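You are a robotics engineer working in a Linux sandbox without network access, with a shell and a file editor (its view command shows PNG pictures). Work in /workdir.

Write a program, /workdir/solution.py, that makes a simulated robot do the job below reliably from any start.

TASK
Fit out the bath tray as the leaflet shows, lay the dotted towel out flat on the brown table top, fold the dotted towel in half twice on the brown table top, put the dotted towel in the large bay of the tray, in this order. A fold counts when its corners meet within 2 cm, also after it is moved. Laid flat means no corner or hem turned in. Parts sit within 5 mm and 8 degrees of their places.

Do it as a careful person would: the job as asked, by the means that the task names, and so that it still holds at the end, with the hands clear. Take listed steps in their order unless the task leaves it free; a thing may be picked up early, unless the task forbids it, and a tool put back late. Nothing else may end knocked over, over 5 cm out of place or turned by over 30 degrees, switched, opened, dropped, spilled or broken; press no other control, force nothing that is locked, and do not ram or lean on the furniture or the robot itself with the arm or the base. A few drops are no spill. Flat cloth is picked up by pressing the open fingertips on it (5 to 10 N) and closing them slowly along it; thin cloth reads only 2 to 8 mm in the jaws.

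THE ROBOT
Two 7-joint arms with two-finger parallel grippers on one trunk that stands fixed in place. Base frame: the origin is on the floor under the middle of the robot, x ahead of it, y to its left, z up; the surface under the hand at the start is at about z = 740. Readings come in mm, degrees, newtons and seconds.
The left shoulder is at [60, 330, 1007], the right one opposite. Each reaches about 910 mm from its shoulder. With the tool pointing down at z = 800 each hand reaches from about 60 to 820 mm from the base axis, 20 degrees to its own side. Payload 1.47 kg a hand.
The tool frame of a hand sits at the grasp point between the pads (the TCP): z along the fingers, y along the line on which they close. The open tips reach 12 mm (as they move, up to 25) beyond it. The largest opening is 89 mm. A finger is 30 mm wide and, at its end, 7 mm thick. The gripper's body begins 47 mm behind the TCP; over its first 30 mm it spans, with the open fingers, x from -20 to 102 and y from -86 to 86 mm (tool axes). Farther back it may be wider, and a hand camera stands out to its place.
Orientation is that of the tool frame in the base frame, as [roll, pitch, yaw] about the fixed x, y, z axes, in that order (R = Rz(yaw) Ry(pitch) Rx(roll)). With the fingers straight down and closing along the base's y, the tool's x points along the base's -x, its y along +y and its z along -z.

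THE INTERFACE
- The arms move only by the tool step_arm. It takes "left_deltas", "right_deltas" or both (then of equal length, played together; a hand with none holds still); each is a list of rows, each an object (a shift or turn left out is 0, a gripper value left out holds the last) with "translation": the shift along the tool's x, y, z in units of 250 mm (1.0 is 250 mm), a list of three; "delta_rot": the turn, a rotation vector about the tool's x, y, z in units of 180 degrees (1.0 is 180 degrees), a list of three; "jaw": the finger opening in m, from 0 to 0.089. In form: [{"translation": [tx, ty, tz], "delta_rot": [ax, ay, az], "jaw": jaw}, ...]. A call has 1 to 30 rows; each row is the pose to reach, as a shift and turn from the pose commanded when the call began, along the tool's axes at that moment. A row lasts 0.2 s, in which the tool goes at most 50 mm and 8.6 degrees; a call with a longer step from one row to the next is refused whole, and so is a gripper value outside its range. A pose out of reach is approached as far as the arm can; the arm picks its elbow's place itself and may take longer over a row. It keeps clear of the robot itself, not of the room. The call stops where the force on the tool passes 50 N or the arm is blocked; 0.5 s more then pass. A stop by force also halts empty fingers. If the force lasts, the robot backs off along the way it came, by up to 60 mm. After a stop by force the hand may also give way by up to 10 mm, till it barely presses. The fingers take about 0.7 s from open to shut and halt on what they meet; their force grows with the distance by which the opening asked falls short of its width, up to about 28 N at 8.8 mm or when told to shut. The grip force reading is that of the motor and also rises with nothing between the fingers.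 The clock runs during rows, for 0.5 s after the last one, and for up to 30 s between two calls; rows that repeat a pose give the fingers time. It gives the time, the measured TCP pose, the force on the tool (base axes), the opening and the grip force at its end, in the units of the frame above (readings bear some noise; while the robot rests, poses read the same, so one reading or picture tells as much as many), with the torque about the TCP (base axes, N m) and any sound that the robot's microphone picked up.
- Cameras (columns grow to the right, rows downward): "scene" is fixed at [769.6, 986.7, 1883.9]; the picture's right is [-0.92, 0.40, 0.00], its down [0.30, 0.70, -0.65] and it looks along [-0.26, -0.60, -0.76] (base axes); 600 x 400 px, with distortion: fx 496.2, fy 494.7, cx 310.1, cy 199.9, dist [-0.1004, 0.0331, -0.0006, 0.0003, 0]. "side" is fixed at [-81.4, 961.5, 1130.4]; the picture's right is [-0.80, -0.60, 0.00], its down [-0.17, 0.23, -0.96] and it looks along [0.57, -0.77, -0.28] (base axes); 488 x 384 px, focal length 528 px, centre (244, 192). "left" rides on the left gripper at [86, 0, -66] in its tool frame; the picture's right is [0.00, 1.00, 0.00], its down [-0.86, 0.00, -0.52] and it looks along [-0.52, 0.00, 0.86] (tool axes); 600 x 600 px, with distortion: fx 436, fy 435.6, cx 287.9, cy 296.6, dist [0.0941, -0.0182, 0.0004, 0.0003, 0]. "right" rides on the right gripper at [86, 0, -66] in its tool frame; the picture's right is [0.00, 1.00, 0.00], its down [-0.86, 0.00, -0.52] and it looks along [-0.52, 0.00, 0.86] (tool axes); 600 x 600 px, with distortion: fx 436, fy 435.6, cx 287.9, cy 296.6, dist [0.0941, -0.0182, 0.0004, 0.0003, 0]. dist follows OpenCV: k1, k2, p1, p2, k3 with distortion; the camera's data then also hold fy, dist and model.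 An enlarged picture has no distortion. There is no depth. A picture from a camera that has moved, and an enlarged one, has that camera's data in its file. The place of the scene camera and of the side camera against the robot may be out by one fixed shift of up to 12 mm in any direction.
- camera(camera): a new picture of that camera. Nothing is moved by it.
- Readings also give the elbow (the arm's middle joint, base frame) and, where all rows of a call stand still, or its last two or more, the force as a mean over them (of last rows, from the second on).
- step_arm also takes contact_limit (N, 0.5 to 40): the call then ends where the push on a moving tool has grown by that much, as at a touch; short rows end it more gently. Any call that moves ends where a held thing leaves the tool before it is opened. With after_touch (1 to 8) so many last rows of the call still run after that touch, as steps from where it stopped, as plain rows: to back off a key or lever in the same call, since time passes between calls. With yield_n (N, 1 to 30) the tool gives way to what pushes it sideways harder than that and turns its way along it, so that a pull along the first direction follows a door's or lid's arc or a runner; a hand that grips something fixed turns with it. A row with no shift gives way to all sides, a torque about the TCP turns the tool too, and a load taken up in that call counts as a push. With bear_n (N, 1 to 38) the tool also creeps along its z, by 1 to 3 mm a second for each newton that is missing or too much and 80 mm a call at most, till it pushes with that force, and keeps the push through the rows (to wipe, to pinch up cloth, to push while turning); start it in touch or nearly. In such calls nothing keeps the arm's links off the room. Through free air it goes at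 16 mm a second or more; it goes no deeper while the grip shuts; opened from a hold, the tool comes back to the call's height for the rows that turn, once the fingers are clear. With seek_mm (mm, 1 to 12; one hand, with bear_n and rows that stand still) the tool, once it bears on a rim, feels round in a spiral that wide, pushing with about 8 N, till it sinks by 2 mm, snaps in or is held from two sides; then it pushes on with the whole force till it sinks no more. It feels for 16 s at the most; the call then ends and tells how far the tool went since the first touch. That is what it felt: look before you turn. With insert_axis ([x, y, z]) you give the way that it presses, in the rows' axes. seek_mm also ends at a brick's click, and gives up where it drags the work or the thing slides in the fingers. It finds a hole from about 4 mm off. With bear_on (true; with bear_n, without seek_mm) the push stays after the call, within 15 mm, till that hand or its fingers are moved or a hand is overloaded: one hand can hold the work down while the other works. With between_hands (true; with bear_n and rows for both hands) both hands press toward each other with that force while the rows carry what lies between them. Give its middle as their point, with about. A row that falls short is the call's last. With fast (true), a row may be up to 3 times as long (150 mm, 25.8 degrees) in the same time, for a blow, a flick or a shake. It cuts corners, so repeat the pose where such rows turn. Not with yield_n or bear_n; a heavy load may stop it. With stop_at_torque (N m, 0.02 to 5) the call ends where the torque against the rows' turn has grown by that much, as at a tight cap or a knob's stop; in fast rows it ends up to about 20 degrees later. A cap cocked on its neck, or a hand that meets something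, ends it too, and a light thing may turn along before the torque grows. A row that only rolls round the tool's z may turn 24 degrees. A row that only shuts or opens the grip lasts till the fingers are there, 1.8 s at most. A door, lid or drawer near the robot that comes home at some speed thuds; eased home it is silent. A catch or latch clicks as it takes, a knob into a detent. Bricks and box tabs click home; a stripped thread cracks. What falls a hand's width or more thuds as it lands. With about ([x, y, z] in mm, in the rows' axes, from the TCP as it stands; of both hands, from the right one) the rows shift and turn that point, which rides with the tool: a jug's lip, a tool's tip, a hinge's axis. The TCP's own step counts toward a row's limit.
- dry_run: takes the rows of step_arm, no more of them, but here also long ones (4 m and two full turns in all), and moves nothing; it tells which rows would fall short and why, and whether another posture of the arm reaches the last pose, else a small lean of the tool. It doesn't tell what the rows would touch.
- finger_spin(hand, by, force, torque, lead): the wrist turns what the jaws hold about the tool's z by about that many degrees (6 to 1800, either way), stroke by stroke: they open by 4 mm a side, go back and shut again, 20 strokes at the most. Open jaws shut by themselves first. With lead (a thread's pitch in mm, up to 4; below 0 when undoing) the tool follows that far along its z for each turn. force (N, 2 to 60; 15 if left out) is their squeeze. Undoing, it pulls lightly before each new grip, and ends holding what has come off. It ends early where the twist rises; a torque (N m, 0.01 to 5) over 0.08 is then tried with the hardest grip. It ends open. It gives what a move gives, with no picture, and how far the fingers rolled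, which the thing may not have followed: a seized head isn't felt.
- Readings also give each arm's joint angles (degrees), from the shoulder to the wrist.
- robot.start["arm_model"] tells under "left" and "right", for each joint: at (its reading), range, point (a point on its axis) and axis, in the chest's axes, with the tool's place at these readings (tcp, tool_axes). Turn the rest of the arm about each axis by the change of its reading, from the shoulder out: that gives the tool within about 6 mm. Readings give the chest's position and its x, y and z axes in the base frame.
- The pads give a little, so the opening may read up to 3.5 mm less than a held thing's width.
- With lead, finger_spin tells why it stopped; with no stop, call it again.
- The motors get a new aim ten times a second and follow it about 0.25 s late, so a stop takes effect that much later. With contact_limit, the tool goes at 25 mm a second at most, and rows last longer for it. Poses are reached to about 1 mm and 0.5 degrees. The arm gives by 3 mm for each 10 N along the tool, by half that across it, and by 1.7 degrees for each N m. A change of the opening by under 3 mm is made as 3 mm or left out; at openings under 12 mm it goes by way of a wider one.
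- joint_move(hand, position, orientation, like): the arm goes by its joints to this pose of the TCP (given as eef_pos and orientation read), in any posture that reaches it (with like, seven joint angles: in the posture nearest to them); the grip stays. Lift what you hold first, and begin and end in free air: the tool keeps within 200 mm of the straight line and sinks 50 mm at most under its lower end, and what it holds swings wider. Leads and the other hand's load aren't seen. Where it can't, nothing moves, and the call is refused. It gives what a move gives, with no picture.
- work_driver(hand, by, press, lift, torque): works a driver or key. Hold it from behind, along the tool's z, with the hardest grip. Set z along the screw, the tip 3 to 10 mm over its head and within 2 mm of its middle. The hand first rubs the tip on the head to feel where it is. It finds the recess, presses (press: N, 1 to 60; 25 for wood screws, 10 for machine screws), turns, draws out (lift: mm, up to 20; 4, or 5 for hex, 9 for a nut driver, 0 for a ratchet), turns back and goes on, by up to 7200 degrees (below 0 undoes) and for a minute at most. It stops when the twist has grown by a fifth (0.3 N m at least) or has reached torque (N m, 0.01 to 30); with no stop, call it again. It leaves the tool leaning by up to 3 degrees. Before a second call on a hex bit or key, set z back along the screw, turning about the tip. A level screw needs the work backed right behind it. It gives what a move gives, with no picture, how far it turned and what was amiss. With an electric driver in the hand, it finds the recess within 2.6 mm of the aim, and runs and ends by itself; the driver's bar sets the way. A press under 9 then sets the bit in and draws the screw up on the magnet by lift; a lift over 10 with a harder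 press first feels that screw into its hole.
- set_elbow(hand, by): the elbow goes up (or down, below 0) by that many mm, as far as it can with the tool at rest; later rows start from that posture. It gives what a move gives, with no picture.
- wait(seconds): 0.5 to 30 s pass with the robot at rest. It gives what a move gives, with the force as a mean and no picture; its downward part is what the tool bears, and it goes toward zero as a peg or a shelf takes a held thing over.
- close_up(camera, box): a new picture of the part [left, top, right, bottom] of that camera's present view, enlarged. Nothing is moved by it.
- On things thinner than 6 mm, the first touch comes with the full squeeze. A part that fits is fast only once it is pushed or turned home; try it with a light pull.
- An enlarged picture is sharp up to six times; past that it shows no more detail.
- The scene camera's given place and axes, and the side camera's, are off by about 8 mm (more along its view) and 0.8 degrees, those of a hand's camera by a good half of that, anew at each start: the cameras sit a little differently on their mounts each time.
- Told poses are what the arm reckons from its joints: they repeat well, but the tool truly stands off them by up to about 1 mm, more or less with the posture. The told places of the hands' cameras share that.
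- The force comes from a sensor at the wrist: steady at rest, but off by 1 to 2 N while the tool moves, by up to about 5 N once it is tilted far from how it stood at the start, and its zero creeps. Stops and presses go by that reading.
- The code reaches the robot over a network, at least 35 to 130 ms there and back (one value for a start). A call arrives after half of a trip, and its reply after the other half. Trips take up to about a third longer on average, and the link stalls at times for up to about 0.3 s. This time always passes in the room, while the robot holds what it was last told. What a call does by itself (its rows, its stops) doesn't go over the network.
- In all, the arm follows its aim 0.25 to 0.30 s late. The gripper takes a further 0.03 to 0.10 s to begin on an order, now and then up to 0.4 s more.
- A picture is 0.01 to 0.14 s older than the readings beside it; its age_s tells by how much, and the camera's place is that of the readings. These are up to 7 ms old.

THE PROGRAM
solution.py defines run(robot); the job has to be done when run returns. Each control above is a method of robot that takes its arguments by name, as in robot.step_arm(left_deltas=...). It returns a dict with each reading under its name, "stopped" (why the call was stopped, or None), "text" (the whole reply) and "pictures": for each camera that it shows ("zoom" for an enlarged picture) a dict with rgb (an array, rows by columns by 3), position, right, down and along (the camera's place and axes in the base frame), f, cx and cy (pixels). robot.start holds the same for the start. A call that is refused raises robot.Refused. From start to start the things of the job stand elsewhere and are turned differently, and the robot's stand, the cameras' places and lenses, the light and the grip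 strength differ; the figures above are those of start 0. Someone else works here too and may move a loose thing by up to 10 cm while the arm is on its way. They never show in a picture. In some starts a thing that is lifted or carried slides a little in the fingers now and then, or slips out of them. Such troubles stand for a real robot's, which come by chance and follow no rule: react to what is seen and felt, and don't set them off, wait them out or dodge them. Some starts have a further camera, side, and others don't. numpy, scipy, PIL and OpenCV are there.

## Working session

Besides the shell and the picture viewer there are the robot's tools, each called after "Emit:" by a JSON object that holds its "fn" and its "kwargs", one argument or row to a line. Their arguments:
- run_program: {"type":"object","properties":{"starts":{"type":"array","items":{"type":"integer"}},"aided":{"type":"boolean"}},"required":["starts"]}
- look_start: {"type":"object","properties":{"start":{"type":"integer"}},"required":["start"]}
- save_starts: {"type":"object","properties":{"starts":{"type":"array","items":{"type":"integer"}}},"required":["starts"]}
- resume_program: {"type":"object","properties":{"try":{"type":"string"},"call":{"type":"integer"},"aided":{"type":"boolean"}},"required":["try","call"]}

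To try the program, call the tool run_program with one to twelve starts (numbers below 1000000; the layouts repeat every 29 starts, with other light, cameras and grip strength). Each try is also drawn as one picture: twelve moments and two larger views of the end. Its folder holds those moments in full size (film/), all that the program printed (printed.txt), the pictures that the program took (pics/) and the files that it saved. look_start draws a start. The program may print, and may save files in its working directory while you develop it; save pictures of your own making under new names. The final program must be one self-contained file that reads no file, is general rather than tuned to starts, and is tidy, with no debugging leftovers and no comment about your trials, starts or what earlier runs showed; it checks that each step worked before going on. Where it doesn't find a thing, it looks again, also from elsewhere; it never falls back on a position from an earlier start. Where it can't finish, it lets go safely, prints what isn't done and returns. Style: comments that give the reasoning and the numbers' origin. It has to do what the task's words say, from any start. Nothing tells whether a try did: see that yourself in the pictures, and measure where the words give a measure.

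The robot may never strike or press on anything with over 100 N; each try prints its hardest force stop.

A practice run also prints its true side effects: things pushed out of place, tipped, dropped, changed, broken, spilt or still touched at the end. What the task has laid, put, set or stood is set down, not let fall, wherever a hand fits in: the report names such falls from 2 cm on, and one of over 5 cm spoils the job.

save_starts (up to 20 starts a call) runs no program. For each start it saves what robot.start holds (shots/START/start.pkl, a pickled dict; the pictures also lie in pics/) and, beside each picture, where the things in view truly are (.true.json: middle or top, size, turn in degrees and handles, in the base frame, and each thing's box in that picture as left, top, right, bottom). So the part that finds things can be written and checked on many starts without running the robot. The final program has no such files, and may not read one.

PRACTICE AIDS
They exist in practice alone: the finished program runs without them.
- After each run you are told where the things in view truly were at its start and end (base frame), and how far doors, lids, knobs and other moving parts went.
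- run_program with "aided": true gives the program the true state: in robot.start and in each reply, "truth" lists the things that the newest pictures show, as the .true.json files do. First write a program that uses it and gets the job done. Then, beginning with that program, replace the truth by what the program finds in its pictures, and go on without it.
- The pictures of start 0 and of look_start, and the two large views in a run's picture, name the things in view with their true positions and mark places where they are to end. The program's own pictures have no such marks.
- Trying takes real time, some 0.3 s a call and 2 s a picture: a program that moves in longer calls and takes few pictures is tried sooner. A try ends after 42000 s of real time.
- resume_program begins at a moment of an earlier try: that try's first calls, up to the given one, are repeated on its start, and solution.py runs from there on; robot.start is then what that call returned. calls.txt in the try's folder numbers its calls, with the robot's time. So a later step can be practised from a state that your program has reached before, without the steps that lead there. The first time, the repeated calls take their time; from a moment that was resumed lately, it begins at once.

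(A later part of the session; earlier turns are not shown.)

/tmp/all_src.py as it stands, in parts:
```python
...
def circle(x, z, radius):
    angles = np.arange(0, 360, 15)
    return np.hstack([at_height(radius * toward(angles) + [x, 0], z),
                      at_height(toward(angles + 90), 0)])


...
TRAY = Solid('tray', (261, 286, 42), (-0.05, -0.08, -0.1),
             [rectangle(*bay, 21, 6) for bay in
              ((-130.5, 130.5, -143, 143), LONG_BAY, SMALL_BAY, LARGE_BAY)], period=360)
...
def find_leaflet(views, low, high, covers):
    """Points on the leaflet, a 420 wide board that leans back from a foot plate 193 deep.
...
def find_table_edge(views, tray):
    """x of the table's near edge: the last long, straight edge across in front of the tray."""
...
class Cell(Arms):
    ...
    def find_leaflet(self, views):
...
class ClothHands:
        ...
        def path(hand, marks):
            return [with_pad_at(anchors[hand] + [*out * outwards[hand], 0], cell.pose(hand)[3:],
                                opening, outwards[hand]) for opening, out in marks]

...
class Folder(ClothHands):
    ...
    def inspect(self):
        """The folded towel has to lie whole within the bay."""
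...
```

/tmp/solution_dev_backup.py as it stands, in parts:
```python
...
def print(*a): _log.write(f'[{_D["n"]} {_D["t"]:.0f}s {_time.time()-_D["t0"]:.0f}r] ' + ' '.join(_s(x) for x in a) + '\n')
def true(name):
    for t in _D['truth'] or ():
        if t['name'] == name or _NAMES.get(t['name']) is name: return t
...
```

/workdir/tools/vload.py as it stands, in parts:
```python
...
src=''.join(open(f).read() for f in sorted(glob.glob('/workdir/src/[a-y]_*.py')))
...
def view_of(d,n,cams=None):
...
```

```bash
cd /workdir; sed -n 280,312p src/i_fold.py; cat src/d_scene.py; cat src/z_run.py
```

```text
                self.let_go(hand, unit(AHEAD + side * LEFTWARD))
            return self.smooth
        if span > 235:
            self.lay_open(span)
        else:
            self.put_down()
        return self.spread

    def smooth(self):
        """See to the corners and pull out wrinkles; fold the towel once it lies flat."""
        cloth, done = self.overview(), self.touch_ups
        frame = self.unrolled(cloth.frame(), SHORT)
        turned_in = [k for k in range(4) if frame[k].missing > 7.5]
        slacks = [SHORT, SHORT, LONG, LONG] - sides(frame)
        if slacks.max() > 50 or cloth.area < 0.88 * LONG * SHORT:
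            return self.unfold if misfit(frame, SHORT / 2, LONG) < 30 else self.spread
        if turned_in and all(done.count(k) < 2 for k in turned_in):
            done += turned_in
            for corners in by_hands(frame, turned_in):
                self.iron(corners, depth=np.clip(40 + 2 * max(
                    corner.missing for corner in corners.values()), 55, 95))
        elif turned_in or slacks[:2].max() > 18 or cloth.area < 0.95 * LONG * SHORT:
            # What strokes don't bring out is tucked under; taken by its near hem, it turns over.
            return self.spread(frame[:2])
        elif slacks[2:].max() > 10 and done.count('tug') < 3:
            done.append('tug')
            right, left = frame[:2] if slacks[2] > slacks[3] else frame[2:]
            # 10 mm past taut and back, so that the cloth does not snap back.
            pulls = np.outer(slacks[2:].max() + [10, 3], unit(left.place - right.place)) / 2
            self.slide({'right': right, 'left': left}, {'right': -pulls, 'left': pulls})
        else:
            return self.fold(frame[:2])
        return self.smooth


# True matches score about 0.6 by their edges and as much again by their tint. The stand has no
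# tint of its own, and a white label hides part of the two coloured bottles'.
PASS_MARKS = {STAND: 0.4, GREEN: 0.56, ORANGE: 0.56}


def is_sure(thing, strictness=1.0):
    return thing is not None and thing.score > strictness * PASS_MARKS.get(thing.shape, 0.72)


def best_of(things):
    return max(filter(None, things), key=lambda thing: thing.score, default=None)


def confirm(view, guess, radius, covers=(), freedom=RESTING, least=0.6):
    """Measure a thing that is about where it is thought to be."""
    thing = search(view, guess, radius, 4 if guess.period else 0, covers=covers)
    return measure(view, thing, covers, freedom, least)


def seek(view, guess, reach, covers):
    """The best match for a part that rests like the guess, within `reach` of it in x and y."""
    low = np.maximum(guess.centre[:2] - reach, view.eye[:2] - 380)
    high = np.minimum(guess.centre[:2] + reach, view.eye[:2] + 380)
    if (high - low).min() < 130:
        return None

    def near(xy, radius, step):
        there = guess.moved(at_height(xy - guess.centre[:2], 0))
        return search(view, there, radius, guess.period / 2, step, covers)

    found = []
    if guess.shape.tint is None:
        found.append(near((low + high) / 2, (high - low) / 2, 1.6))
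    else:
        plan = Plan(view, low, high, guess.centre[2], 2, covers)
        tinted = plan.likeness(guess.shape.tint) * ~dotted_ground(plan)
        patches = blur(tinted, 4) - 0.8 * blur(tinted, 20)      # of a part's size, not a wall's
        for _ in range(4):
            _, peak, _, spot = cv2.minMaxLoc(patches)
            if peak > 0.12:
                found.append(near(plan.xy[spot[::-1]], 45, 1.3))
                cv2.circle(patches, spot, 25, 0, -1)
    return best_of(confirm(view, thing, 6, covers, least=0.9) for thing in found)


def dots_of(plan):
    """Mask of the towel's navy dots: round, some 6.5 across, and set in white."""
    red = plan.tones[..., 0] + plan.tones[..., 2]
    ground = cv2.morphologyEx(red.astype(np.float32), cv2.MORPH_CLOSE, disc(5.5 / plan.step))
    dark = ((ground - red > 0.55) & (ground > -0.3) & plan.seen).astype(np.uint8)
    count, labels, stats, _ = cv2.connectedComponentsWithStats(dark, connectivity=4)
    cells = np.maximum(stats[:, cv2.CC_STAT_AREA], 1)
    blueness = np.bincount(labels.ravel(), (plan.tones[..., 1] - plan.tones[..., 0]).ravel(), count)
    good = (cells * plan.step ** 2 > 6) & (cells * plan.step ** 2 < 160) & (blueness / cells > 0.5)
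    return good[labels] & (dark > 0)


def dotted_ground(plan):
    """Where dots lie thick, as only on the towel: they cover a sixth of it."""
    return blur(dots_of(plan), 9 / plan.step) > 0.06


def find_leaflet(views, low, high, covers):
    """Points on the leaflet, a 420 wide board that leans back from a foot plate 193 deep.

    It is found by its lower edge: a step from dark to pale of just that length, with paper
    behind it and the redder table in front of it and beside it.
    """
    step, half = 3.0, 90
    field = 0
    for view in views:
        plan = Plan(view, low - half * step, high + half * step, TABLE + 2, step, covers)
        blue = plan.tones[..., 1] + plan.tones[..., 2]
        pale = np.clip((blue - blur(blue, 4)) / 0.2, -1, 1)
        paper = np.clip((-0.08 - blur(plan.tones[..., 0], 1)) / 0.04, -1, 1)
        seen = plan.seen & ~dotted_ground(plan) & ((plan.xy > low) & (plan.xy < high)).all(-1)
        field = field + np.dstack([pale, paper, seen]) * seen[..., None]
    field = (field[..., :2] / np.maximum(field[..., 2:], 1)).astype(np.float32)
    cells = np.stack(np.meshgrid(*[np.arange(-half, half + 1) * step] * 2), -1)
    best = (1.2, None, None)
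    for yaw in np.arange(-36, 37, 1.5):
        back, aside = cells @ toward(yaw), abs(cells @ toward(yaw + 90))
        edge = np.sign(back) * (abs(back) < 8) * (aside < 210)
        board = (back > 0) & (back < 12) & (aside < 210)
        around = (abs(back) < 12) & (aside < 260) & ~board
        stamp = np.dstack([edge / abs(edge).sum(), board / board.sum() - around / around.sum()])
        match = cv2.matchTemplate(field, stamp.astype(np.float32), cv2.TM_CCORR)
        _, score, _, spot = cv2.minMaxLoc(match)
        if score > best[0]:
            best = (score, plan.low + np.add(spot, half) * step, yaw)
    _, foot, yaw = best
    if foot is None:
        return None
    share, across = grid(np.linspace(0, 1, 22), np.linspace(-212, 212, 30)).T
    board = np.stack([share * 155, across, share * 265], 1)
    plate = np.stack([share * 193, across, 0 * share], 1)
    return np.vstack([board, plate]) @ turn(UP * yaw).T + at_height(foot, TABLE)


def find_table_edge(views, tray):
    """x of the table's near edge: the last long, straight edge across in front of the tray."""
    nearest = tray.skin[:, 0].min()
    votes, seen = 0, 0
    for view in views:
        plan = Plan(view, (nearest - 130, -480), (nearest - 20, 480), TABLE, 2)
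        votes = votes + cv2.dilate(plan.edge_field()[..., 0], disc(1)).sum(0)
        seen = seen + plan.seen.sum(0)
    votes = votes / np.maximum(seen, 100)
    if votes.max() < 0.2:
        raise Trouble("the table's edge was not found")
    return plan.xy[0, np.flatnonzero(votes > 0.65 * votes.max())[-1], 0] + 1


def run(robot):
    cell = Cell(robot)
    for _ in range(3):
        try:
            cell.survey()
            break
        except TROUBLES as trouble:
            print(f'Trying again: {trouble}.')
    else:
        print('Not done: the table could not be surveyed, so nothing was touched.')
        return
    for shape in Fitter(cell).fit_out():
        print(f'Not done: the {shape.name} is not in its place.')
    if not Folder(cell).run():
        print('Not done: the towel does not lie folded in the large bay.')
```

```bash
cd /workdir; cat src/e_cell.py
```

```text
# ---------------------------------------------------------------------------------------------
# What stands where, and how to move and look among it
# ---------------------------------------------------------------------------------------------

PARTS = (SOAP, DISH, GREEN, ORANGE, PLAIN, STAND)   # easiest first: each one found is masked out
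SHOULDERS = grid([135], [*range(-330, -200, 30), *range(210, 331, 30)], range(950, 1071, 30))
PLATE = grid(range(30, 151, 10), range(-330, 331, 10), [TABLE])  # on which the arms stand

# Camera places and forward leans from which the hands see the table, well above the leaflet.
LOOKOUTS = {'left': [((520, 330, 1220), 20), ((420, 480, 1180), 20), ((740, 420, 1200), 26),
                     ((700, 160, 1200), 26)],
            'right': [((520, -330, 1220), 20), ((720, -200, 1200), 32)]}
MORE_LOOKOUTS = {'left': [((560, 560, 1150), 20), ((430, 120, 1150), 20), ((760, 300, 1120), 42)],
                 'right': [((500, -60, 1150), 20), ((620, -440, 1150), 26)]}


def camera_pose(hand, eye, heading, lean):
    """The pose that puts the hand's camera at `eye`."""
    pose = np.array([*eye, heading, *lean], float)
    return in_range(hand, shifted(pose, -tool_axes(pose) @ LENS))


def hand_blocks(opening):
    """Blocks round the fingertips, fingers, knuckles, body, camera and wrist (tool axes)."""
    tip, half = tip_length(opening), opening / 2
    return np.array([[(-15, -half - 12, tip - 40), (15, half + 12, tip)],
                     [(-18, -half - 24, tip - 55), (18, half + 24, tip - 40)],
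                     [(-18, -half - 42, -110), (18, half + 42, tip - 55)],
                     [(-25, -55, -110), (40, 55, -47)],
                     [(40, -27, -110), (108, 27, -47)],
                     [(-48, -48, -300), (60, 48, -110)]])


def hand_parts(pose, opening):
    """Points all over each of those blocks."""
    return [pose[:3] + grid(*np.linspace(low, high, 6).T) @ tool_axes(pose).T
            for low, high in hand_blocks(opening)]


def clearance(pose, opening, points, floor=True):
    """The least gap between the hand and these points, or between its body and the table."""
    axes, blocks = tool_axes(pose), hand_blocks(opening)
    local = (points - pose[:3]) @ axes
    outside = np.maximum(blocks[:, :1] - local, local - blocks[:, 1:])
    lowest = pose[2] + (blocks[1:] * axes[2]).min(1).sum(1).min()
    return min(norm(np.maximum(outside, 0)).min(initial=500), lowest - TABLE * floor)


class Cell(Arms):
    """The robot with its picture of the table."""

    def __init__(self, robot):
        super().__init__(robot)
        self.cameras = {hand: Camera() for hand in SIDE}
        self.things = {}                    # by shape, as last seen
        self.loads = {}                     # by hand: the part it holds, in the tool's axes
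        self.lost = {}                      # by shape: where a missing part last was
        self.leaflet = self.walls = np.empty((0, 3))
        self.heap = np.empty((0, 3))        # points over the crumpled towel
        self.table_edge = None

    # Moving ------------------------------------------------------------------------------------

    def obstacles(self, *but):
        skins = [thing.skin for shape, thing in self.things.items() if shape not in but]
        return np.vstack([SHOULDERS, self.leaflet, self.walls, *skins])

    def hand_parts(self, hand):
        return hand_parts(self.pose(hand), self.opening(hand))

    def load_at(self, hand, pose):
        load, axes = self.loads[hand], tool_axes(pose)
        return Thing(load.shape, pose[:3] + axes @ load.centre, axes @ load.axes)

    def routes(self, hand, start, goal):
        """Ways from one pose to another: straight, then ever higher and farther round.

        With a load, round is better than over: what slips from low down mostly stays standing.
        """
        yield [goal]
        detours = ((0, 0), (-100, 0), (-50, 120), (-200, 0), (-50, 250), (80, 120), (100, 0))
        dislike = 5 if hand in self.loads else 0.5
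        ways = sorted(itertools.product(detours, (0, 20, 45, 90, 150)),
                      key=lambda way: norm(way[0]) + dislike * way[1])
        for (ahead, aside), rise in ways:
            height = max(start[2], goal[2]) + rise
            first, last = lifted_to(start, height), lifted_to(goal, height)
            middle = (first[:3] + last[:3]) / 2 + [ahead, SIDE[hand] * aside, 0]
            detour = [np.array([*middle, *end[3:]]) for end in (first, last)] if ahead else []
            yield [shifted((start + goal) / 2, [ahead, SIDE[hand] * aside, rise]), goal]
            yield [first, *detour, last, goal]
            if detour:
                yield [*detour, goal]

    def travel(self, hand, goal, opening=None):
        """Go through free air, by the first route that keeps the hand and its load clear."""
        self.mind_elbow(hand)
        points = np.vstack([self.obstacles(), *self.hand_parts(OTHER[hand])])
        tree, heap = cKDTree(points), cKDTree(self.heap)
        widest = max(self.opening(hand), opening or 0)

        def gap(pose):
            if not 2 < spare_reach(hand, pose) < 518 or abs(wrist_roll(hand, pose)) > 175:
                return -50.0
            # If need be, the towel may be brushed.
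            gaps = [clearance(pose, widest, points), clearance(pose, widest, self.heap) + 2]
            if hand in self.loads:
                load = self.load_at(hand, pose)
                gaps += [tree.query(load.skin)[0].min(), heap.query(load.skin)[0].min() + 2,
                         load.skin[:, 2].min() - TABLE,
                         load.centre[0] - self.table_edge]      # never over the floor
            return min(gaps)

        start = self.pose(hand)
        ends = [(end[:3], max(gap(end) - 2, 1)) for end in (start, goal)]

        def room(pose):
            """The share of the wanted gap; that is 16, but less close to a cramped end."""
            return gap(pose) / min(16, *(had + norm(pose[:3] - end) / 10 for end, had in ends))

        best = (0, None)
        for route in self.routes(hand, start, goal):
            poses = [pose for a, b in zip([start, *route], route)
                     for pose in np.linspace(a, b, int(abs(b - a).max() / 20) + 2)[1:]]
            shares = list(itertools.takewhile(lambda share: share > best[0], map(room, poses)))
            if len(shares) == len(poses):
                best = (min(shares), route)
            if best[0] >= 1:
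                break
        if best[1] is None:
            raise Trouble(f'there is no clear way for the {hand} hand')
        self.move({hand: best[1]}, opening=opening)

    def park(self, hand):
        """Wait out on the arm's own side, out of the other hand's way and sight."""
        tray = self.things[TRAY].centre[1]
        place = at_height((380, tray - 140) if hand == 'right' else
                          (min(self.table_edge + 60, 380), max(tray + 890, 540)), 1020)
        if norm(place - self.place(hand)) > 20:
            roll = np.clip(wrist_roll(hand, self.pose(hand)), -120, 120)
            heading = angle_of(place - shoulder(hand)) + SIDE[hand] * (180 + roll)
            self.travel(hand, np.array([*place, heading, 0, 0]), OPEN)
            if abs(self.readings[hand + '_joint angles'][2]) > 25:      # the upper arm is twisted
                with contextlib.suppress(Trouble):
                    self.by_joints(hand, self.pose(hand))

    # Looking -----------------------------------------------------------------------------------

    def look(self, hand):
        camera = self.cameras[hand]
        picture = self.call('camera', camera=hand)['pictures'][hand]
        view = View(picture, camera, self.place(hand), self.axes(hand), self.opening(hand))
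        if camera.table_tones is None:
            # The upper half of the first view is mostly table, and what lies on it is paler.
            pixels = tones(blur(view.rgb[:300], 2)).reshape(-1, 3)
            camera.table_tones = np.median(pixels[pixels[:, 2] < np.quantile(pixels[:, 2], 0.7)], 0)
        return view

    def look_from(self, hand, eye, lean):
        self.travel(hand, camera_pose(hand, eye, 180, (lean, 0)), OPEN)
        return self.look(hand)

    def scan(self, hand, lookouts):
        self.park(OTHER[hand])
        return [self.look_from(hand, *lookout) for lookout in lookouts[hand]]

    def look_at(self, hand, point, distance, heading, slant=31):
        """View a point from about this heading, `slant` degrees off the vertical."""
        points = np.vstack([self.obstacles(), self.heap, *self.hand_parts(OTHER[hand])])
        changes = grid(np.arange(-180, 180, 15), (0, -15, 15, -30), (0, 60, 120))
        for spin, tip, farther in sorted(changes, key=lambda change: abs(change) @ [1, 2, 0.5]):
            ahead = toward(heading + spin)
            way = toward(slant + tip)
            eye = point - (distance + farther) * np.array([*ahead * way[1], -way[0]])
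            pose = camera_pose(hand, eye, heading + spin, ahead * (slant + tip - 31))
            if reachable(hand, pose) and clearance(pose, OPEN, points) > 20:
                self.travel(hand, pose, OPEN)
                return self.look(hand)
        raise Trouble(f'the {hand} hand cannot get a view of {np.round(point)}')

    def covers(self, shape):
        """What may hide part of this shape from a camera above, or be taken for it."""
        known = self.things.get(shape)
        top = known.skin[:, 2].max() if known else TABLE
        others = [thing.skin for thing in self.things.values() if thing.shape not in (shape, TRAY)]
        others += [self.things[TRAY].world(wall) for wall in TRAY_WALLS]
        loads = [self.load_at(hand, self.pose(hand)).skin for hand in self.loads]
        pictured = [] if known else [self.leaflet]
        return [skin for skin in others if skin[:, 2].max() > top + 3] + loads + pictured

    def recheck(self, view, shape):
        """Update a thing from this view, as it may have been moved; tells if it was found.

        The tray's many parallel edges also match a little way off, so its place is kept while
        it still fits there.
        """
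        known, covers = self.things[shape], self.covers(shape)
        if shape is TRAY:
            thing = confirm(view, known, 2, covers, STILL, 0.3)
            if is_sure(thing, 1.3):
                return True
        else:
            thing = confirm(view, known, 15, covers)
        if not is_sure(thing, 1.6):
            guess, step = known, 2.5 if shape is TRAY else 1.3
            for radius in (130, 40):
                guess = search(view, guess, radius, min(known.period / 2, 45), step, covers)
            guess = confirm(view, guess, 8, covers)
            thing = best_of([thing, guess]) if is_sure(guess) else thing
        if not is_sure(thing, 0.4 if norm(thing.centre - known.centre) < 4 else 1):
            return False
        for part in list(self.things.values()):
            if shape is TRAY and part.sunk:
                self.things[part.shape] = part.riding(known, thing)
        self.things[shape] = thing
        return True

    def view_tray(self, heading=165):
        """A fresh picture of the narrow bays from end to end, which also updates the tray."""
        self.park('left')
        for distance in (290, 420):
            view = self.look_at('right', self.things[TRAY].world([10, 75, 35]), distance, heading)
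            if self.recheck(view, TRAY):
                return view
        raise Trouble('the tray is no longer where it was')

    def matches(self, views, shape, rests):
        """Likely places of a missing part anywhere on the table, the best first."""
        guesses = [Thing.on_table(shape, (self.table_edge + 330, 100), rest) for rest in rests]
        found = [seek(view, guess, np.array([330, 680]), self.covers(shape))
                 for view, guess in itertools.product(views, guesses)]
        return sorted((each for each in found if is_sure(each, 0.7)), key=lambda each: -each.score)

    def examine(self, shape, place):
        """Look for a missing part near this place; tells if it was found.

        One picture fits several ways of resting, but only the true one fits from all sides.
        """
        hand = 'left' if place[1] > 0 else 'right'
        self.park(OTHER[hand])
        views = self.circle_over(hand, at_height(place, TABLE + 20), 310)
        covers = self.covers(shape)
        in_tray = (abs(self.things[TRAY].local(place)) < TRAY.size / 2)[:2].all()
        on_towel = norm((self.heap - place)[:, :2]).min(initial=99) < 30
        lifts = (0, 6, 14, 24) if on_towel else (0, 6) if in_tray else [0]
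        found = []
        for view, rest, lift in itertools.product(views[::2], shape.rests, lifts):
            thing = seek(view, Thing.on_table(shape, place, rest).moved(lift * UP), 120, covers)
            if is_sure(thing, 0.6):
                thing.score = np.mean([confirm(each, thing, 2, covers, STILL).score
                                       for each in views])
                found.append(thing)
        if is_sure(best_of(found), 0.9):
            self.things[shape] = best_of(found)
        return shape in self.things

    def find(self, shape):
        """Look for a missing part where it last was, then all over the table."""
        def places():
            if shape in self.lost:
                yield self.lost.pop(shape)
            for lookouts in (LOOKOUTS, MORE_LOOKOUTS):
                views = self.scan('right', lookouts) + self.scan('left', lookouts)
                found = self.matches(views, shape, shape.rests)
                for _ in range(3):
                    yield from (each.centre for each in found[:1])
                    found = [each for each in found if norm(each.centre - found[0].centre) > 90]

        for place in places():
            with contextlib.suppress(Trouble):
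                if self.examine(shape, place):
                    return
        raise Trouble(f'the {shape.name} was not found')

    def calibrate(self, views, shapes):
        """Find how the camera truly sits on the hand: things stay put while the hand turns.

        Each view is first matched by itself, and at several heights: at a wrong scale, the two
        edges of a wall get mixed up.
        """
        sightings = []
        for view, shape in itertools.product(views, shapes):
            known, covers = self.things[shape], self.covers(shape)
            if Sighting(view, known, 1).share_in_sight > 0.45:
                thing = best_of(confirm(view, known.moved(rise * UP), 35, covers, FLOATING, 0.45)
                                for rise in ((-14, -7, 0, 7, 14) if shape is TRAY else [0]))
                if is_sure(thing):
                    sightings.append(Sighting(view, thing, 1.2, covers))

        def fitted(chosen):
            camera, things = views[0].camera, {shape: self.things[shape] for shape in shapes}
            camera.mount = np.zeros(6)
            for slack in (10, 2, 0.7, 0.7):
                things = dict(zip(shapes, adjust(chosen, things.values(), RESTING, camera, slack)))
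                pairs = [(each.view, things[each.thing.shape]) for each in sightings]
                if slack < 1:
                    chosen = [Sighting(*pair, 1.2, self.covers(pair[1].shape)) for pair in pairs]
            return sum(search(*pair, 1, 0).score for pair in pairs), camera.mount, things

        # Among few matches a wrong one leads the fit astray, so each is also left out in turn.
        fits = [fitted([each for each in sightings if each is not left_out])
                for left_out in [None, *sightings * (2 < len(sightings) < 7)] if sightings]
        if fits:
            _, views[0].camera.mount, things = max(fits, key=lambda fit: fit[0])
            self.things.update(things)

    def circle_over(self, hand, point, distance):
        """Views of one point from headings that lie far apart."""
        bearing = angle_of(point - shoulder(hand))
        return [self.look_at(hand, point, distance, bearing + SIDE[hand] * (180 + roll))
                for roll in (-140, -70, 10)]

    def straighten(self):
        """Go up to the first lookouts by the joints: elbows up, and the last joints mid-range."""
        self.glide({hand: lifted_to(self.pose(hand), 1100) for hand in SIDE}, opening=OPEN)
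        for hand in sorted(SIDE, key=lambda hand: SIDE[hand] * self.place(hand)[1]):
            eye, lean = LOOKOUTS[hand][0]
            self.by_joints(hand, camera_pose(hand, eye, 180, (lean, 0)))

    def survey(self):
        """Find the tray, the table's edge, the leaflet and the parts, and calibrate the cameras."""
        self.straighten()
        views = {hand: [self.look_from(hand, *lookout) for lookout in LOOKOUTS[hand]]
                 for hand in ('right', 'left')}
        self.find_tray(views['right'])
        tray = self.things[TRAY]
        every = views['left'] + views['right']
        self.note_room(every)
        for shape in PARTS:
            part = best_of(self.matches(views['left'], shape, [UPRIGHT]))
            if is_sure(part):
                self.things[shape] = part

        parts = [shape for shape in PARTS if shape in self.things]
        if parts:
            handy = min((self.things[shape].centre for shape in parts),
                        key=lambda centre: norm(centre[:2] - (480, 330)))
            self.calibrate(views['left'] + self.circle_over('left', handy, 290), parts)
        self.park('left')
        close = self.circle_over('right', tray.world([0, 80, 21]), 215)
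        self.calibrate(views['right'] + close, [TRAY])
        self.note_room(every)
        for shape in PARTS:
            if shape not in self.things:
                with contextlib.suppress(Trouble):
                    self.find(shape)

    def note_room(self, views):
        """The room's walls may stand just behind the 690 deep table and close right of the tray."""
        tray = self.things[TRAY]
        self.table_edge = find_table_edge(views, tray)
        back, side, heights = self.table_edge + 700, tray.centre[1] - 370, range(740, 1400, 40)
        self.walls = np.vstack([grid([back], np.arange(side, 800, 40), heights),
                                grid(np.arange(100, back, 40), [side], heights)])
        self.find_leaflet(views)
        self.note_heap(views)

    def find_tray(self, views):
        more = (self.look_from('right', *lookout) for lookout in MORE_LOOKOUTS['right'])
        for view in itertools.chain(views, more):
            tray = search(view, Thing.on_table(TRAY, view.eye, UPRIGHT), 240, 180, 3)
            self.things[TRAY] = confirm(view, tray, 12)
            if is_sure(confirm(view, tray, 12, freedom=FLOATING)):
                return
        raise Trouble('the tray was not found')

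    def find_leaflet(self, views):
        low, high = np.array([self.table_edge, -600]), np.array([self.table_edge + 690, 600])
        more = ([self.look_from(hand, *lookout) for lookout in MORE_LOOKOUTS[hand]]
                for hand in SIDE)
        for extra in itertools.chain([[]], more):
            views += extra
            leaflet = find_leaflet(views, low, high, [self.things[TRAY].skin])
            if leaflet is not None:
                self.leaflet = leaflet
                return
        raise Trouble('the leaflet was not found')

    def note_heap(self, views):
        """Mark where the crumpled towel lies: it rises to some 70 mm in its middle."""
        votes = 0
        for view in views:
            plan = Plan(view, (self.table_edge, -600), (1000, 600), TABLE + 15, 1.5, [self.leaflet])
            votes = votes + plan.seen * (dotted_ground(plan) - 0.45)
        count, labels, stats, _ = cv2.connectedComponentsWithStats((votes > 0).astype(np.uint8))
        if count > 1:
            towel = labels == 1 + stats[1:, cv2.CC_STAT_AREA].argmax()
            towel = cv2.morphologyEx(towel.astype(np.uint8), cv2.MORPH_CLOSE, disc(14))
            depth = cv2.distanceTransform(cv2.dilate(towel, disc(3)), cv2.DIST_L2, 3)[::7, ::7]
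            heights = TABLE + np.minimum(10 + 1.5 * plan.step * depth, 70)
            self.heap = at_height(plan.xy[::7, ::7], heights)[depth > 0]
```

```bash
cd /workdir; cat tools/vload.py; cat tools/mv.py; ls runs/055_start328 runs/055_start328/views | head -60; head -30 runs/055_start328/printed.txt | cut -c1-250; ls tools
```

```text
import pickle,glob,time,sys,os
src=''.join(open(f).read() for f in sorted(glob.glob('/workdir/src/[a-y]_*.py')))
open('/tmp/all_src.py','w').write(src)
exec(compile(src,'/tmp/all_src.py','exec'))
from PIL import Image
NAMES={'bottle stand':STAND,'blue soap dish':DISH,'yuzu soap':SOAP,'small body wash bottle':GREEN,'small conditioner bottle':PLAIN,'small shampoo bottle':ORANGE,'cypress bath tray':TRAY}
def true_things(truth):
    return {NAMES[t['name']]:Thing(NAMES[t['name']],t['centre'],turn(UP*(t['yaw']+90))) for t in truth if t['name'] in NAMES}
def load(d):
    S=[s for s in pickle.load(open(d+'/shots.pkl','rb')) if any(s['pic'].get('dist',[0]))]
    cams={h:Camera() for h in SIDE}; V=[]; T={}; raw={}
    for s in S:
        v=View(s['pic'],cams[s['hand']],s['pos'],s['rot'],s['w']); v.tag=s['tag']; V.append(v)
        if v.camera.table_tones is None: v.camera.table_tones=np.median(tones(v.rgb[:360]).reshape(-1,3),0)
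        T.update(true_things(s['truth'])); raw.update({t['name']:t for t in s['truth']})
    return V,T,raw
def draw(view,things,scale=1):
    im=cv2.resize(view.rgb.astype(np.uint8),None,fx=scale,fy=scale,interpolation=cv2.INTER_CUBIC)
    cs,_=cv2.findContours(view.open_sight,cv2.RETR_LIST,cv2.CHAIN_APPROX_NONE)
    cv2.drawContours(im,[c*scale for c in cs],-1,(255,0,255),1)
    for t in things:
        for p in view.project(t.world(visible_edges(view,t)[:,:3])):
            cv2.circle(im,tuple(int(round(k)) for k in (p+.5)*scale-.5),1,(255,0,0),-1)
    return im
def tile(ims,cols,f,w=None):
    if w: ims=[cv2.resize(i,(w,w*i.shape[0]//i.shape[1]),interpolation=cv2.INTER_AREA) for i in ims]
    H=max(i.shape[0] for i in ims); W=max(i.shape[1] for i in ims)
    ims=[np.pad(i,((0,H-i.shape[0]),(0,W-i.shape[1]),(0,0))) for i in ims]
    while len(ims)%cols: ims.append(ims[0]*0)
    Image.fromarray(np.vstack([np.hstack(ims[k:k+cols]) for k in range(0,len(ims),cols)])).save(f)
BY={k.name:k for k in NAMES.values()}
def view_of(d,n,cams=None):
    s=pickle.load(open(f'/workdir/runs/{d}/views/{n}.pkl','rb'))
    pic=dict(s['pic']); pic['rgb']=cv2.imdecode(pic['rgb'],1)
    if cams is None: c=Camera(); c.mount=s['mount']
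    else: c=cams[s['hand']]
    c.table_tones=s['tones']
    v=View(pic,c,s['pos'],s['rot'],s['w']); v.s=s; v.number=n
    v.things={BY[k]:Thing(BY[k],*t) for k,t in s['things'].items()}
    v.true=true_things(s['truth'] or []); v.raw={t['name']:t for t in s['truth'] or []}
    v.loads={h:Thing(BY[t[0]],s['pos']+s['rot']@t[1],s['rot']@t[2]) for h,t in s['loads'].items() if h==s['hand']}
    return v
np.set_printoptions(precision=2,suppress=True,linewidth=200)
def cell_of(run):
    """a Cell (without a robot) with the state saved by that run"""
    s=pickle.load(open(f'/workdir/runs/{run}/state.pkl','rb')); by={k.name:k for k in NAMES.values()}
    class R: start={}
    c=Cell(R()); c.things={by[n]:Thing(by[n],*v) for n,v in s['things'].items()}; c.leaflet,c.heap,c.table_edge=s['leaflet'],s['heap'],s['edge']
    for h,(m,t) in s['cams'].items(): c.cameras[h].mount,c.cameras[h].table_tones=m,t
    back,side=c.table_edge+700,c.things[TRAY].centre[1]-370
    c.walls=np.vstack([grid([back],np.arange(side,800,40),range(740,1400,40)),grid(np.arange(100,back,40),[side],range(740,1400,40))])
    return c
#!/usr/bin/env python3
"""mv.py cols w run:view ...  raw views from several runs, with true corners marked"""
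exec(open('/workdir/tools/vload.py').read())
ims=[]
for a in sys.argv[3:]:
    r,n=a.split(':'); r=r if '_' in r else os.environ.get('RUN','047')+'_start'+r
    v=view_of(r,int(n)); im=v.rgb.astype(np.uint8).copy()
    t=v.raw.get('dotted towel')
    if t and not os.environ.get('NOMARK'):
        for k,p in enumerate(v.project(np.array(t['own_corners'],float))):
            if abs(p).max()<2000: cv2.circle(im,tuple(int(x) for x in p),7,[(255,0,0),(0,200,0),(255,0,255),(255,160,0)][k],2)
    cv2.putText(im,a,(5,22),0,.8,(0,255,0),2); ims.append(im)
tile(ims,int(sys.argv[1]),'/tmp/v/a.png',int(sys.argv[2]))
runs/055_start328:
calls.txt
film
film.png
log.txt
pics
printed.txt
solution.py
views

runs/055_start328/views:
0.pkl
1.pkl
10.pkl
11.pkl
12.pkl
13.pkl
14.pkl
15.pkl
16.pkl
17.pkl
18.pkl
19.pkl
2.pkl
20.pkl
21.pkl
22.pkl
23.pkl
24.pkl
25.pkl
26.pkl
27.pkl
28.pkl
29.pkl
3.pkl
30.pkl
31.pkl
32.pkl
4.pkl
5.pkl
6.pkl
7.pkl
8.pkl
9.pkl
brief.py
build.sh
calt.py
cc.py
ctops.py
cview.py
cz.py
dev.py
dg.sh
dh.py
dp.py
exat.py
f1.py
f1b.py
f1c.py
f2b.py
fs.py
fv.py
gaps.py
jaws.py
layouts.pkl
mock.py
mocktest.py
mv.py
part.sh
pinches.py
rct.py
rk.py
rooms.pkl
rooms.py
seat.py
seekt.py
sheet.py
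slips.py
sp.py
st.py
stag.py
sub.py
sum.sh
tipt.py
tipz.py
topc.py
tops.py
tr.py
tw.py
vload.py
vs.py
zs.py
zz.py
```

```bash
cd /workdir; mkdir -p /tmp/v; cat runs/055_start328/printed.txt | cut -c1-250 | head; python3 tools/mv.py 3 500 055_start328:0 055_start328:1 055_start328:2 055_start328:3 055_start328:4 055_start328:5 055_start328:8 055_start328:9 055_start328:10
```

```text
(no output)
```

View /tmp/v/a.png

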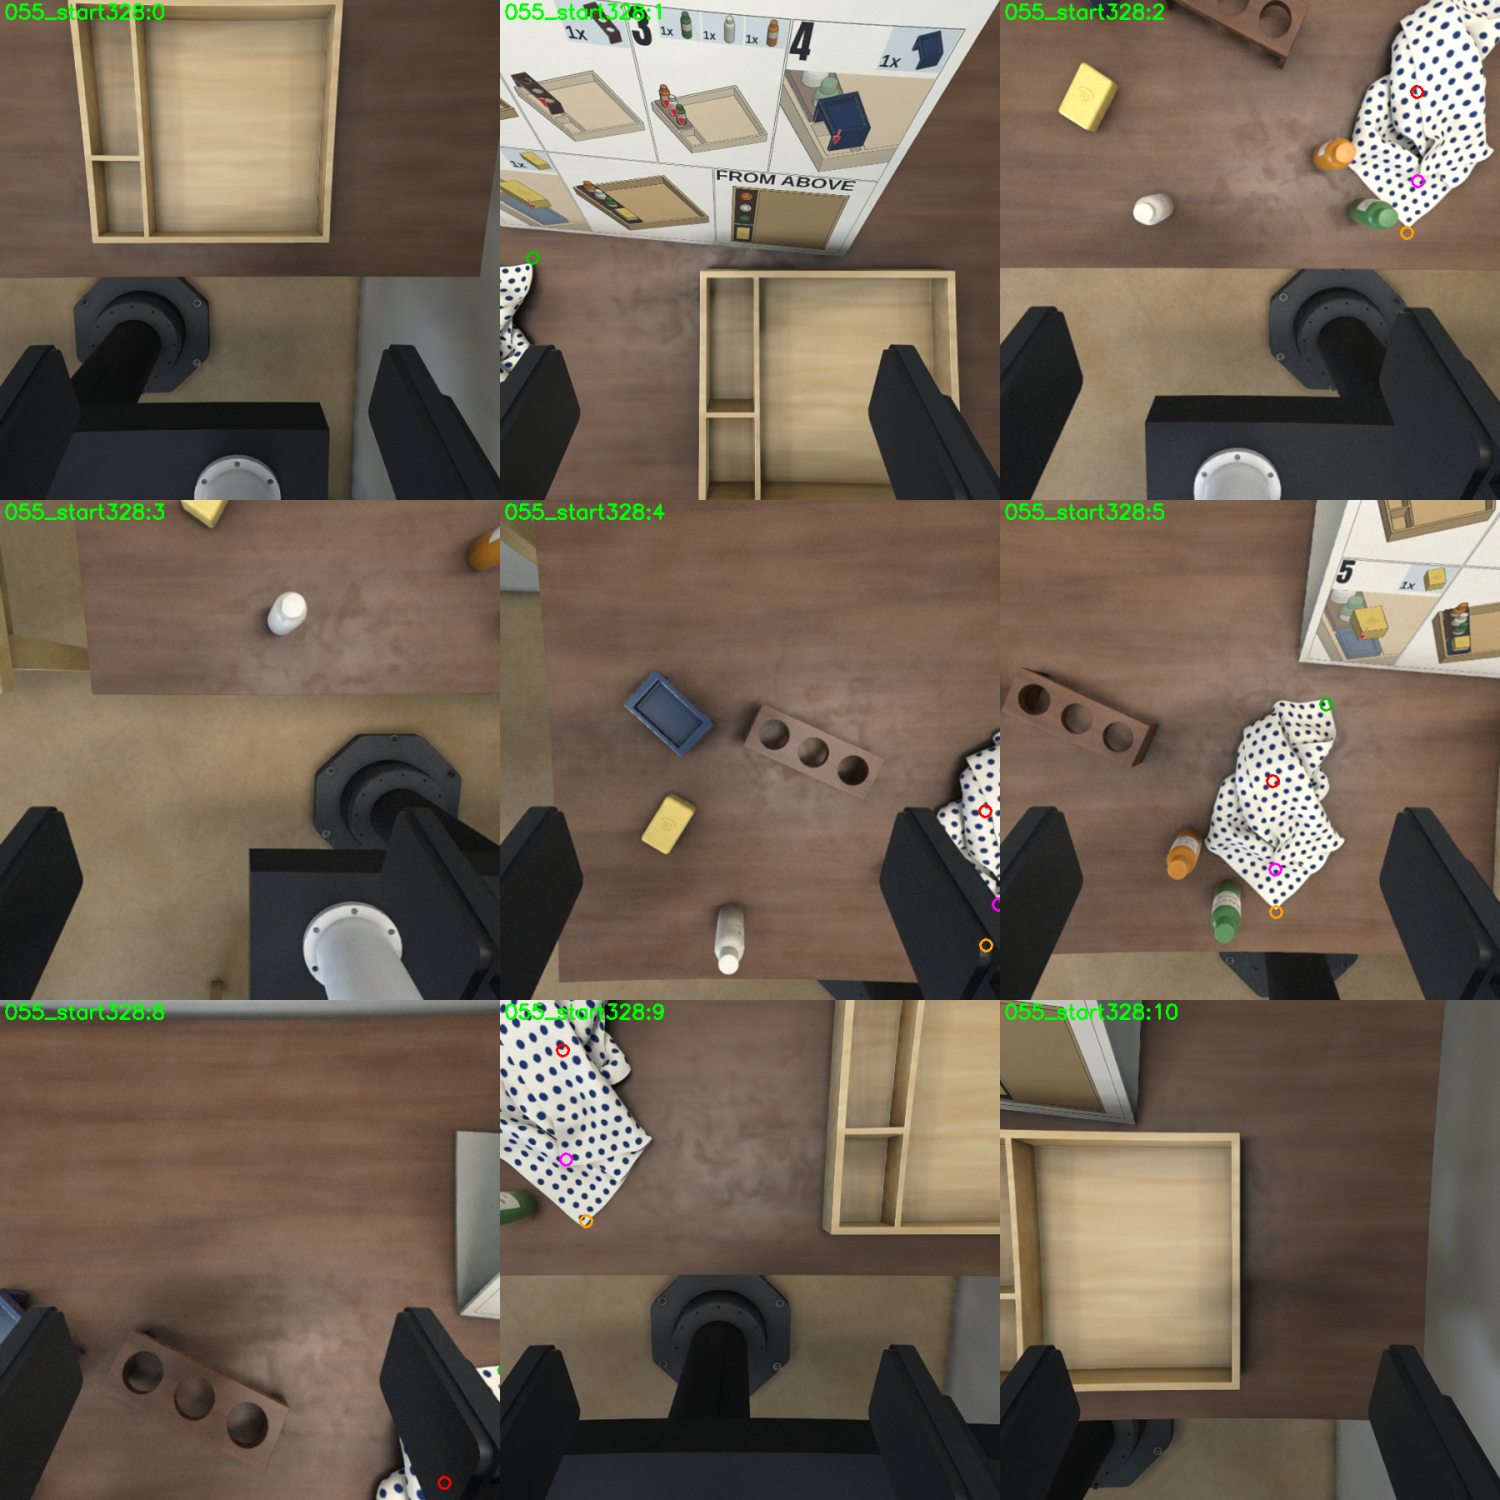

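```bash
cd /workdir; cat > tools/lf.py <<'EOF'
exec(open('/workdir/tools/vload.py').read())
import inspect,re
s=inspect.getsource(find_leaflet) if 0 else src[src.index('def find_leaflet(views, low'):src.index('def find_table_edge')]
s=s.replace('best = (1.2, None, None)','best = (-9, None, None); alls=[]').replace('        if score > best[0]:','        alls.append((match,yaw))\n        if score > best[0]:').replace('    _, foot, yaw = best','    return best, alls, plan, field\n    _, foot, yaw = best')
exec(s)
for d in sorted(glob.glob('/workdir/runs/'+sys.argv[1])):
    r=os.path.basename(d)
    try: V=[view_of(r,n) for n in range(6)]
    except Exception as e: continue
    raw={}
    for v in V: raw.update(v.raw)
    tr=[v.true[TRAY] for v in V if TRAY in v.true]
    if not tr: continue
    tray=tr[0]; edge=tray.centre[0]-180
    low,high=np.array([edge,-600]),np.array([edge+690,600])
    best,alls,plan,field=find_leaflet(V,low,high,[tray.skin])
    M=np.max([m for m,y in alls],0); k=((best[1]-plan.low)/3-90).round().astype(int)
    M2=M.copy(); cv2.circle(M2,tuple(int(x) for x in k),25,-9,-1)
    L=[t for n,t in raw.items() if 'leaf' in n or 'instr' in n]
    print(r,int(r.split('start')[1])%29,'score %.2f second %.2f'%(best[0],M2.max()),best[1].round(),best[2],[(np.round(t['centre']),round(t['yaw'])) for t in L])
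    if len(sys.argv)>2:
        im=np.hstack([field[...,0],field[...,1]]); Image.fromarray(np.uint8(127+127*im)).save('/tmp/v/a.png')
EOF
python3 tools/lf.py '055_start328' 1; python3 tools/lf.py '0[45][0-9]_start*' 2>&1 | awk '{print}' | sort -k4 -n | head -70
```

```text
055_start328 9 score 1.05 second 1.00 [ 734. -120.] -6.0 [(array([ 836., -131.,  873.]), -95)]
050_start304 14 score 0.81 second 0.65 [ 757. -123.] 6.0 []
051_start304 14 score 0.81 second 0.75 [ 757. -129.] 4.5 [(array([854.,  25., 873.]), -85)]
055_start328 9 score 1.05 second 1.00 [ 734. -120.] -6.0 [(array([ 836., -131.,  873.]), -95)]
042_start240 8 score 1.28 second 1.12 [435. 108.] 3.0 []
044_start240 8 score 1.29 second 1.14 [420. 105.] -1.5 [(array([ 974., -102.,  873.]), -89)]
045_start240 8 score 1.30 second 1.13 [420. 108.] -1.5 [(array([ 974., -102.,  873.]), -89)]
041_start240 8 score 1.32 second 0.94 [420. 120.] -1.5 []
043_start240 8 score 1.36 second 1.12 [423. 117.] 0.0 [(array([ 974., -102.,  873.]), -89)]
047_start295 5 score 1.83 second 1.48 [ 720. -126.] -1.5 [(array([ 830., -125.,  873.]), -91)]
047_start290 0 score 1.87 second 1.44 [676. -63.] -4.5 [(array([765., -68., 873.]), -94)]
047_start270 9 score 1.91 second 1.53 [ 734. -120.] -6.0 [(array([ 836., -131.,  873.]), -95)]
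047_start271 10 score 1.96 second 1.59 [ 614. -132.] 1.5 [(array([ 713., -130.,  873.]), -87)]
048_start304 14 score 1.98 second 1.51 [751.  18.] 6.0 [(array([854.,  25., 873.]), -85)]
055_start335 16 score 2.01 second 1.53 [ 611. -105.] 10.5 [(array([707., -90., 873.]), -80)]
055_start329 10 score 2.03 second 1.52 [ 614. -135.] 1.5 [(array([ 713., -130.,  873.]), -87)]
055_start322 3 score 2.04 second 1.59 [ 729. -180.] 10.5 [(array([ 824., -162.,  873.]), -81)]
048_start310 20 score 2.08 second 1.68 [ 774. -138.] -7.5 [(array([ 868., -141.,  873.]), -98)]
048_start296 6 score 2.10 second 1.82 [ 729. -303.] 9.0 [(array([ 827., -294.,  873.]), -81)]
055_start330 11 score 2.12 second 1.77 [ 803. -162.] -3.0 [(array([ 903., -162.,  873.]), -93)]
047_start272 11 score 2.15 second 1.71 [ 806. -165.] -1.5 [(array([ 903., -162.,  873.]), -93)]
048_start316 26 score 2.16 second 1.62 [ 706. -183.] 18.0 [(array([ 804., -154.,  873.]), -72)]
047_start287 26 score 2.18 second 1.69 [ 712. -183.] 18.0 [(array([ 804., -154.,  873.]), -72)]
048_start305 15 score 2.19 second 1.73 [801. 120.] -4.5 [(array([896., 105., 873.]), -94)]
055_start325 6 score 2.19 second 1.83 [ 729. -300.] 9.0 [(array([ 827., -294.,  873.]), -81)]
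055_start334 15 score 2.24 second 1.73 [801. 108.] -3.0 [(array([896., 105., 873.]), -94)]
048_start300 10 score 2.26 second 1.74 [ 614. -135.] 3.0 [(array([ 713., -130.,  873.]), -87)]
055_start333 14 score 2.26 second 1.66 [754.  21.] 6.0 [(array([854.,  25., 873.]), -85)]
047_start292 2 score 2.34 second 1.90 [624.  93.] 3.0 [(array([717.,  99., 873.]), -87)]
048_start307 17 score 2.35 second 1.80 [806. -33.] -18.0 [(array([902., -66., 873.]), -109)]
047_start283 22 score 2.37 second 1.96 [761. -99.] 3.0 [(array([855., -91., 873.]), -86)]
048_start302 12 score 2.38 second 1.86 [ 785. -108.] -9.0 [(array([ 881., -114.,  873.]), -99)]
047_start288 27 score 2.40 second 1.89 [ 739. -105.] -9.0 [(array([ 835., -112.,  873.]), -100)]
048_start297 7 score 2.40 second 1.92 [ 806. -192.] 4.5 [(array([ 899., -186.,  873.]), -85)]
047_start277 16 score 2.41 second 1.96 [ 608. -108.] 9.0 [(array([707., -90., 873.]), -80)]
048_start320 1 score 2.44 second 1.89 [747.  69.] 3.0 [(array([843.,  74., 873.]), -88)]
055_start326 7 score 2.44 second 1.94 [ 803. -201.] 6.0 [(array([ 899., -186.,  873.]), -85)]
047_start293 3 score 2.45 second 1.96 [ 726. -174.] 9.0 [(array([ 824., -162.,  873.]), -81)]
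055_start324 5 score 2.47 second 1.86 [ 735. -117.] -1.5 [(array([ 830., -125.,  873.]), -91)]
047_start274 13 score 2.52 second 2.01 [ 854. -123.] -3.0 [(array([ 950., -122.,  873.]), -93)]
048_start311 21 score 2.54 second 2.16 [ 857. -129.] -1.5 [(array([ 950., -138.,  873.]), -91)]
048_start298 8 score 2.66 second 2.01 [ 878. -105.] 0.0 [(array([ 974., -102.,  873.]), -89)]
055_start327 8 score 2.66 second 2.10 [875. -99.] 1.5 [(array([ 974., -102.,  873.]), -89)]
055_start323 4 score 2.68 second 2.07 [779. -75.] 9.0 [(array([876., -63., 873.]), -81)]
046_start240 8 score 2.73 second 2.07 [ 876. -105.] 1.5 [(array([ 974., -102.,  873.]), -89)]
```

View /tmp/v/a.png

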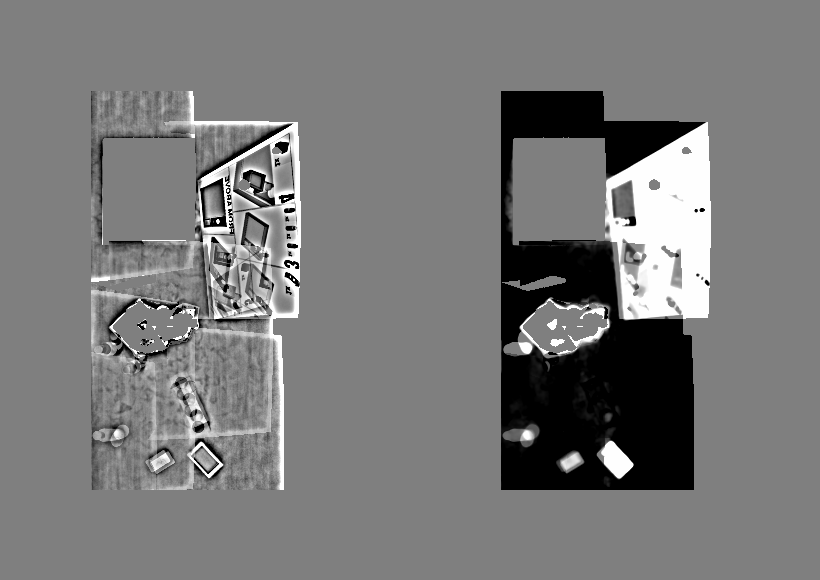

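```bash
cd /workdir; cat > /tmp/t.py <<'EOF'
exec(open('/workdir/tools/vload.py').read())
s=src[src.index('def find_leaflet(views, low'):src.index('def find_table_edge')]
s=s.replace('best = (1.2, None, None)','best = (-9, None, None); alls=[]').replace('    _, foot, yaw = best','    return best\n    _, foot, yaw = best')
exec(s)
r='055_start328'
V=[view_of(r,n) for n in range(11)]
tray=[v.true[TRAY] for v in V if TRAY in v.true][0]; edge=tray.centre[0]-180
low,high=np.array([edge,-600]),np.array([edge+690,600])
for n in (6,9,11): print(n,find_leaflet(V[:n],low,high,[tray.skin]))
for n in (1,5): print(n,find_leaflet([V[n]],low,high,[tray.skin]))
print(V[0].things.get(TRAY), V[6].things[TRAY].centre, tray.centre)
for n in (6,9,11): print(n,find_leaflet(V[:n],low,high,[V[6].things[TRAY].skin]))
print(find_table_edge(V[:6],V[6].things[TRAY]))
EOF
python3 /tmp/t.py; tail -5 runs/055_start328/log.txt | cut -c1-200
```

```text
6 (1.0531750917434692, array([ 734., -120.]), np.float64(-6.0))
9 (1.0410089492797852, array([ 737., -120.]), np.float64(-9.0))
11 (1.0520658493041992, array([ 734., -123.]), np.float64(-6.0))
1 (1.5969688892364502, array([ 731., -129.]), np.float64(-6.0))
5 (1.441946268081665, array([ 749., -117.]), np.float64(-4.5))
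None [ 569.76 -295.73  761.  ] [ 575. -300.  761.]
6 (1.094067931175232, array([ 731., -129.]), np.float64(-6.0))
9 (1.0772324800491333, array([ 731., -132.]), np.float64(-6.0))
11 (1.1411406993865967, array([ 734., -123.]), np.float64(-6.0))
399.8122698055564
[74 114s 169r]   . step_ r9 [571.0,-439.1,1053.9,-179.8,25.9,0.2] F[0.3,0.2,0.4] w88.8 g0 q[-7,-10,-7,122,7,42,-18]
[75 114s 170r]   look right view32
[75 114s 178r] Trying again: the leaflet was not found.
[75 114s 178r] Not done: the table could not be surveyed, so nothing was touched.
[75 114s 178r] END
```

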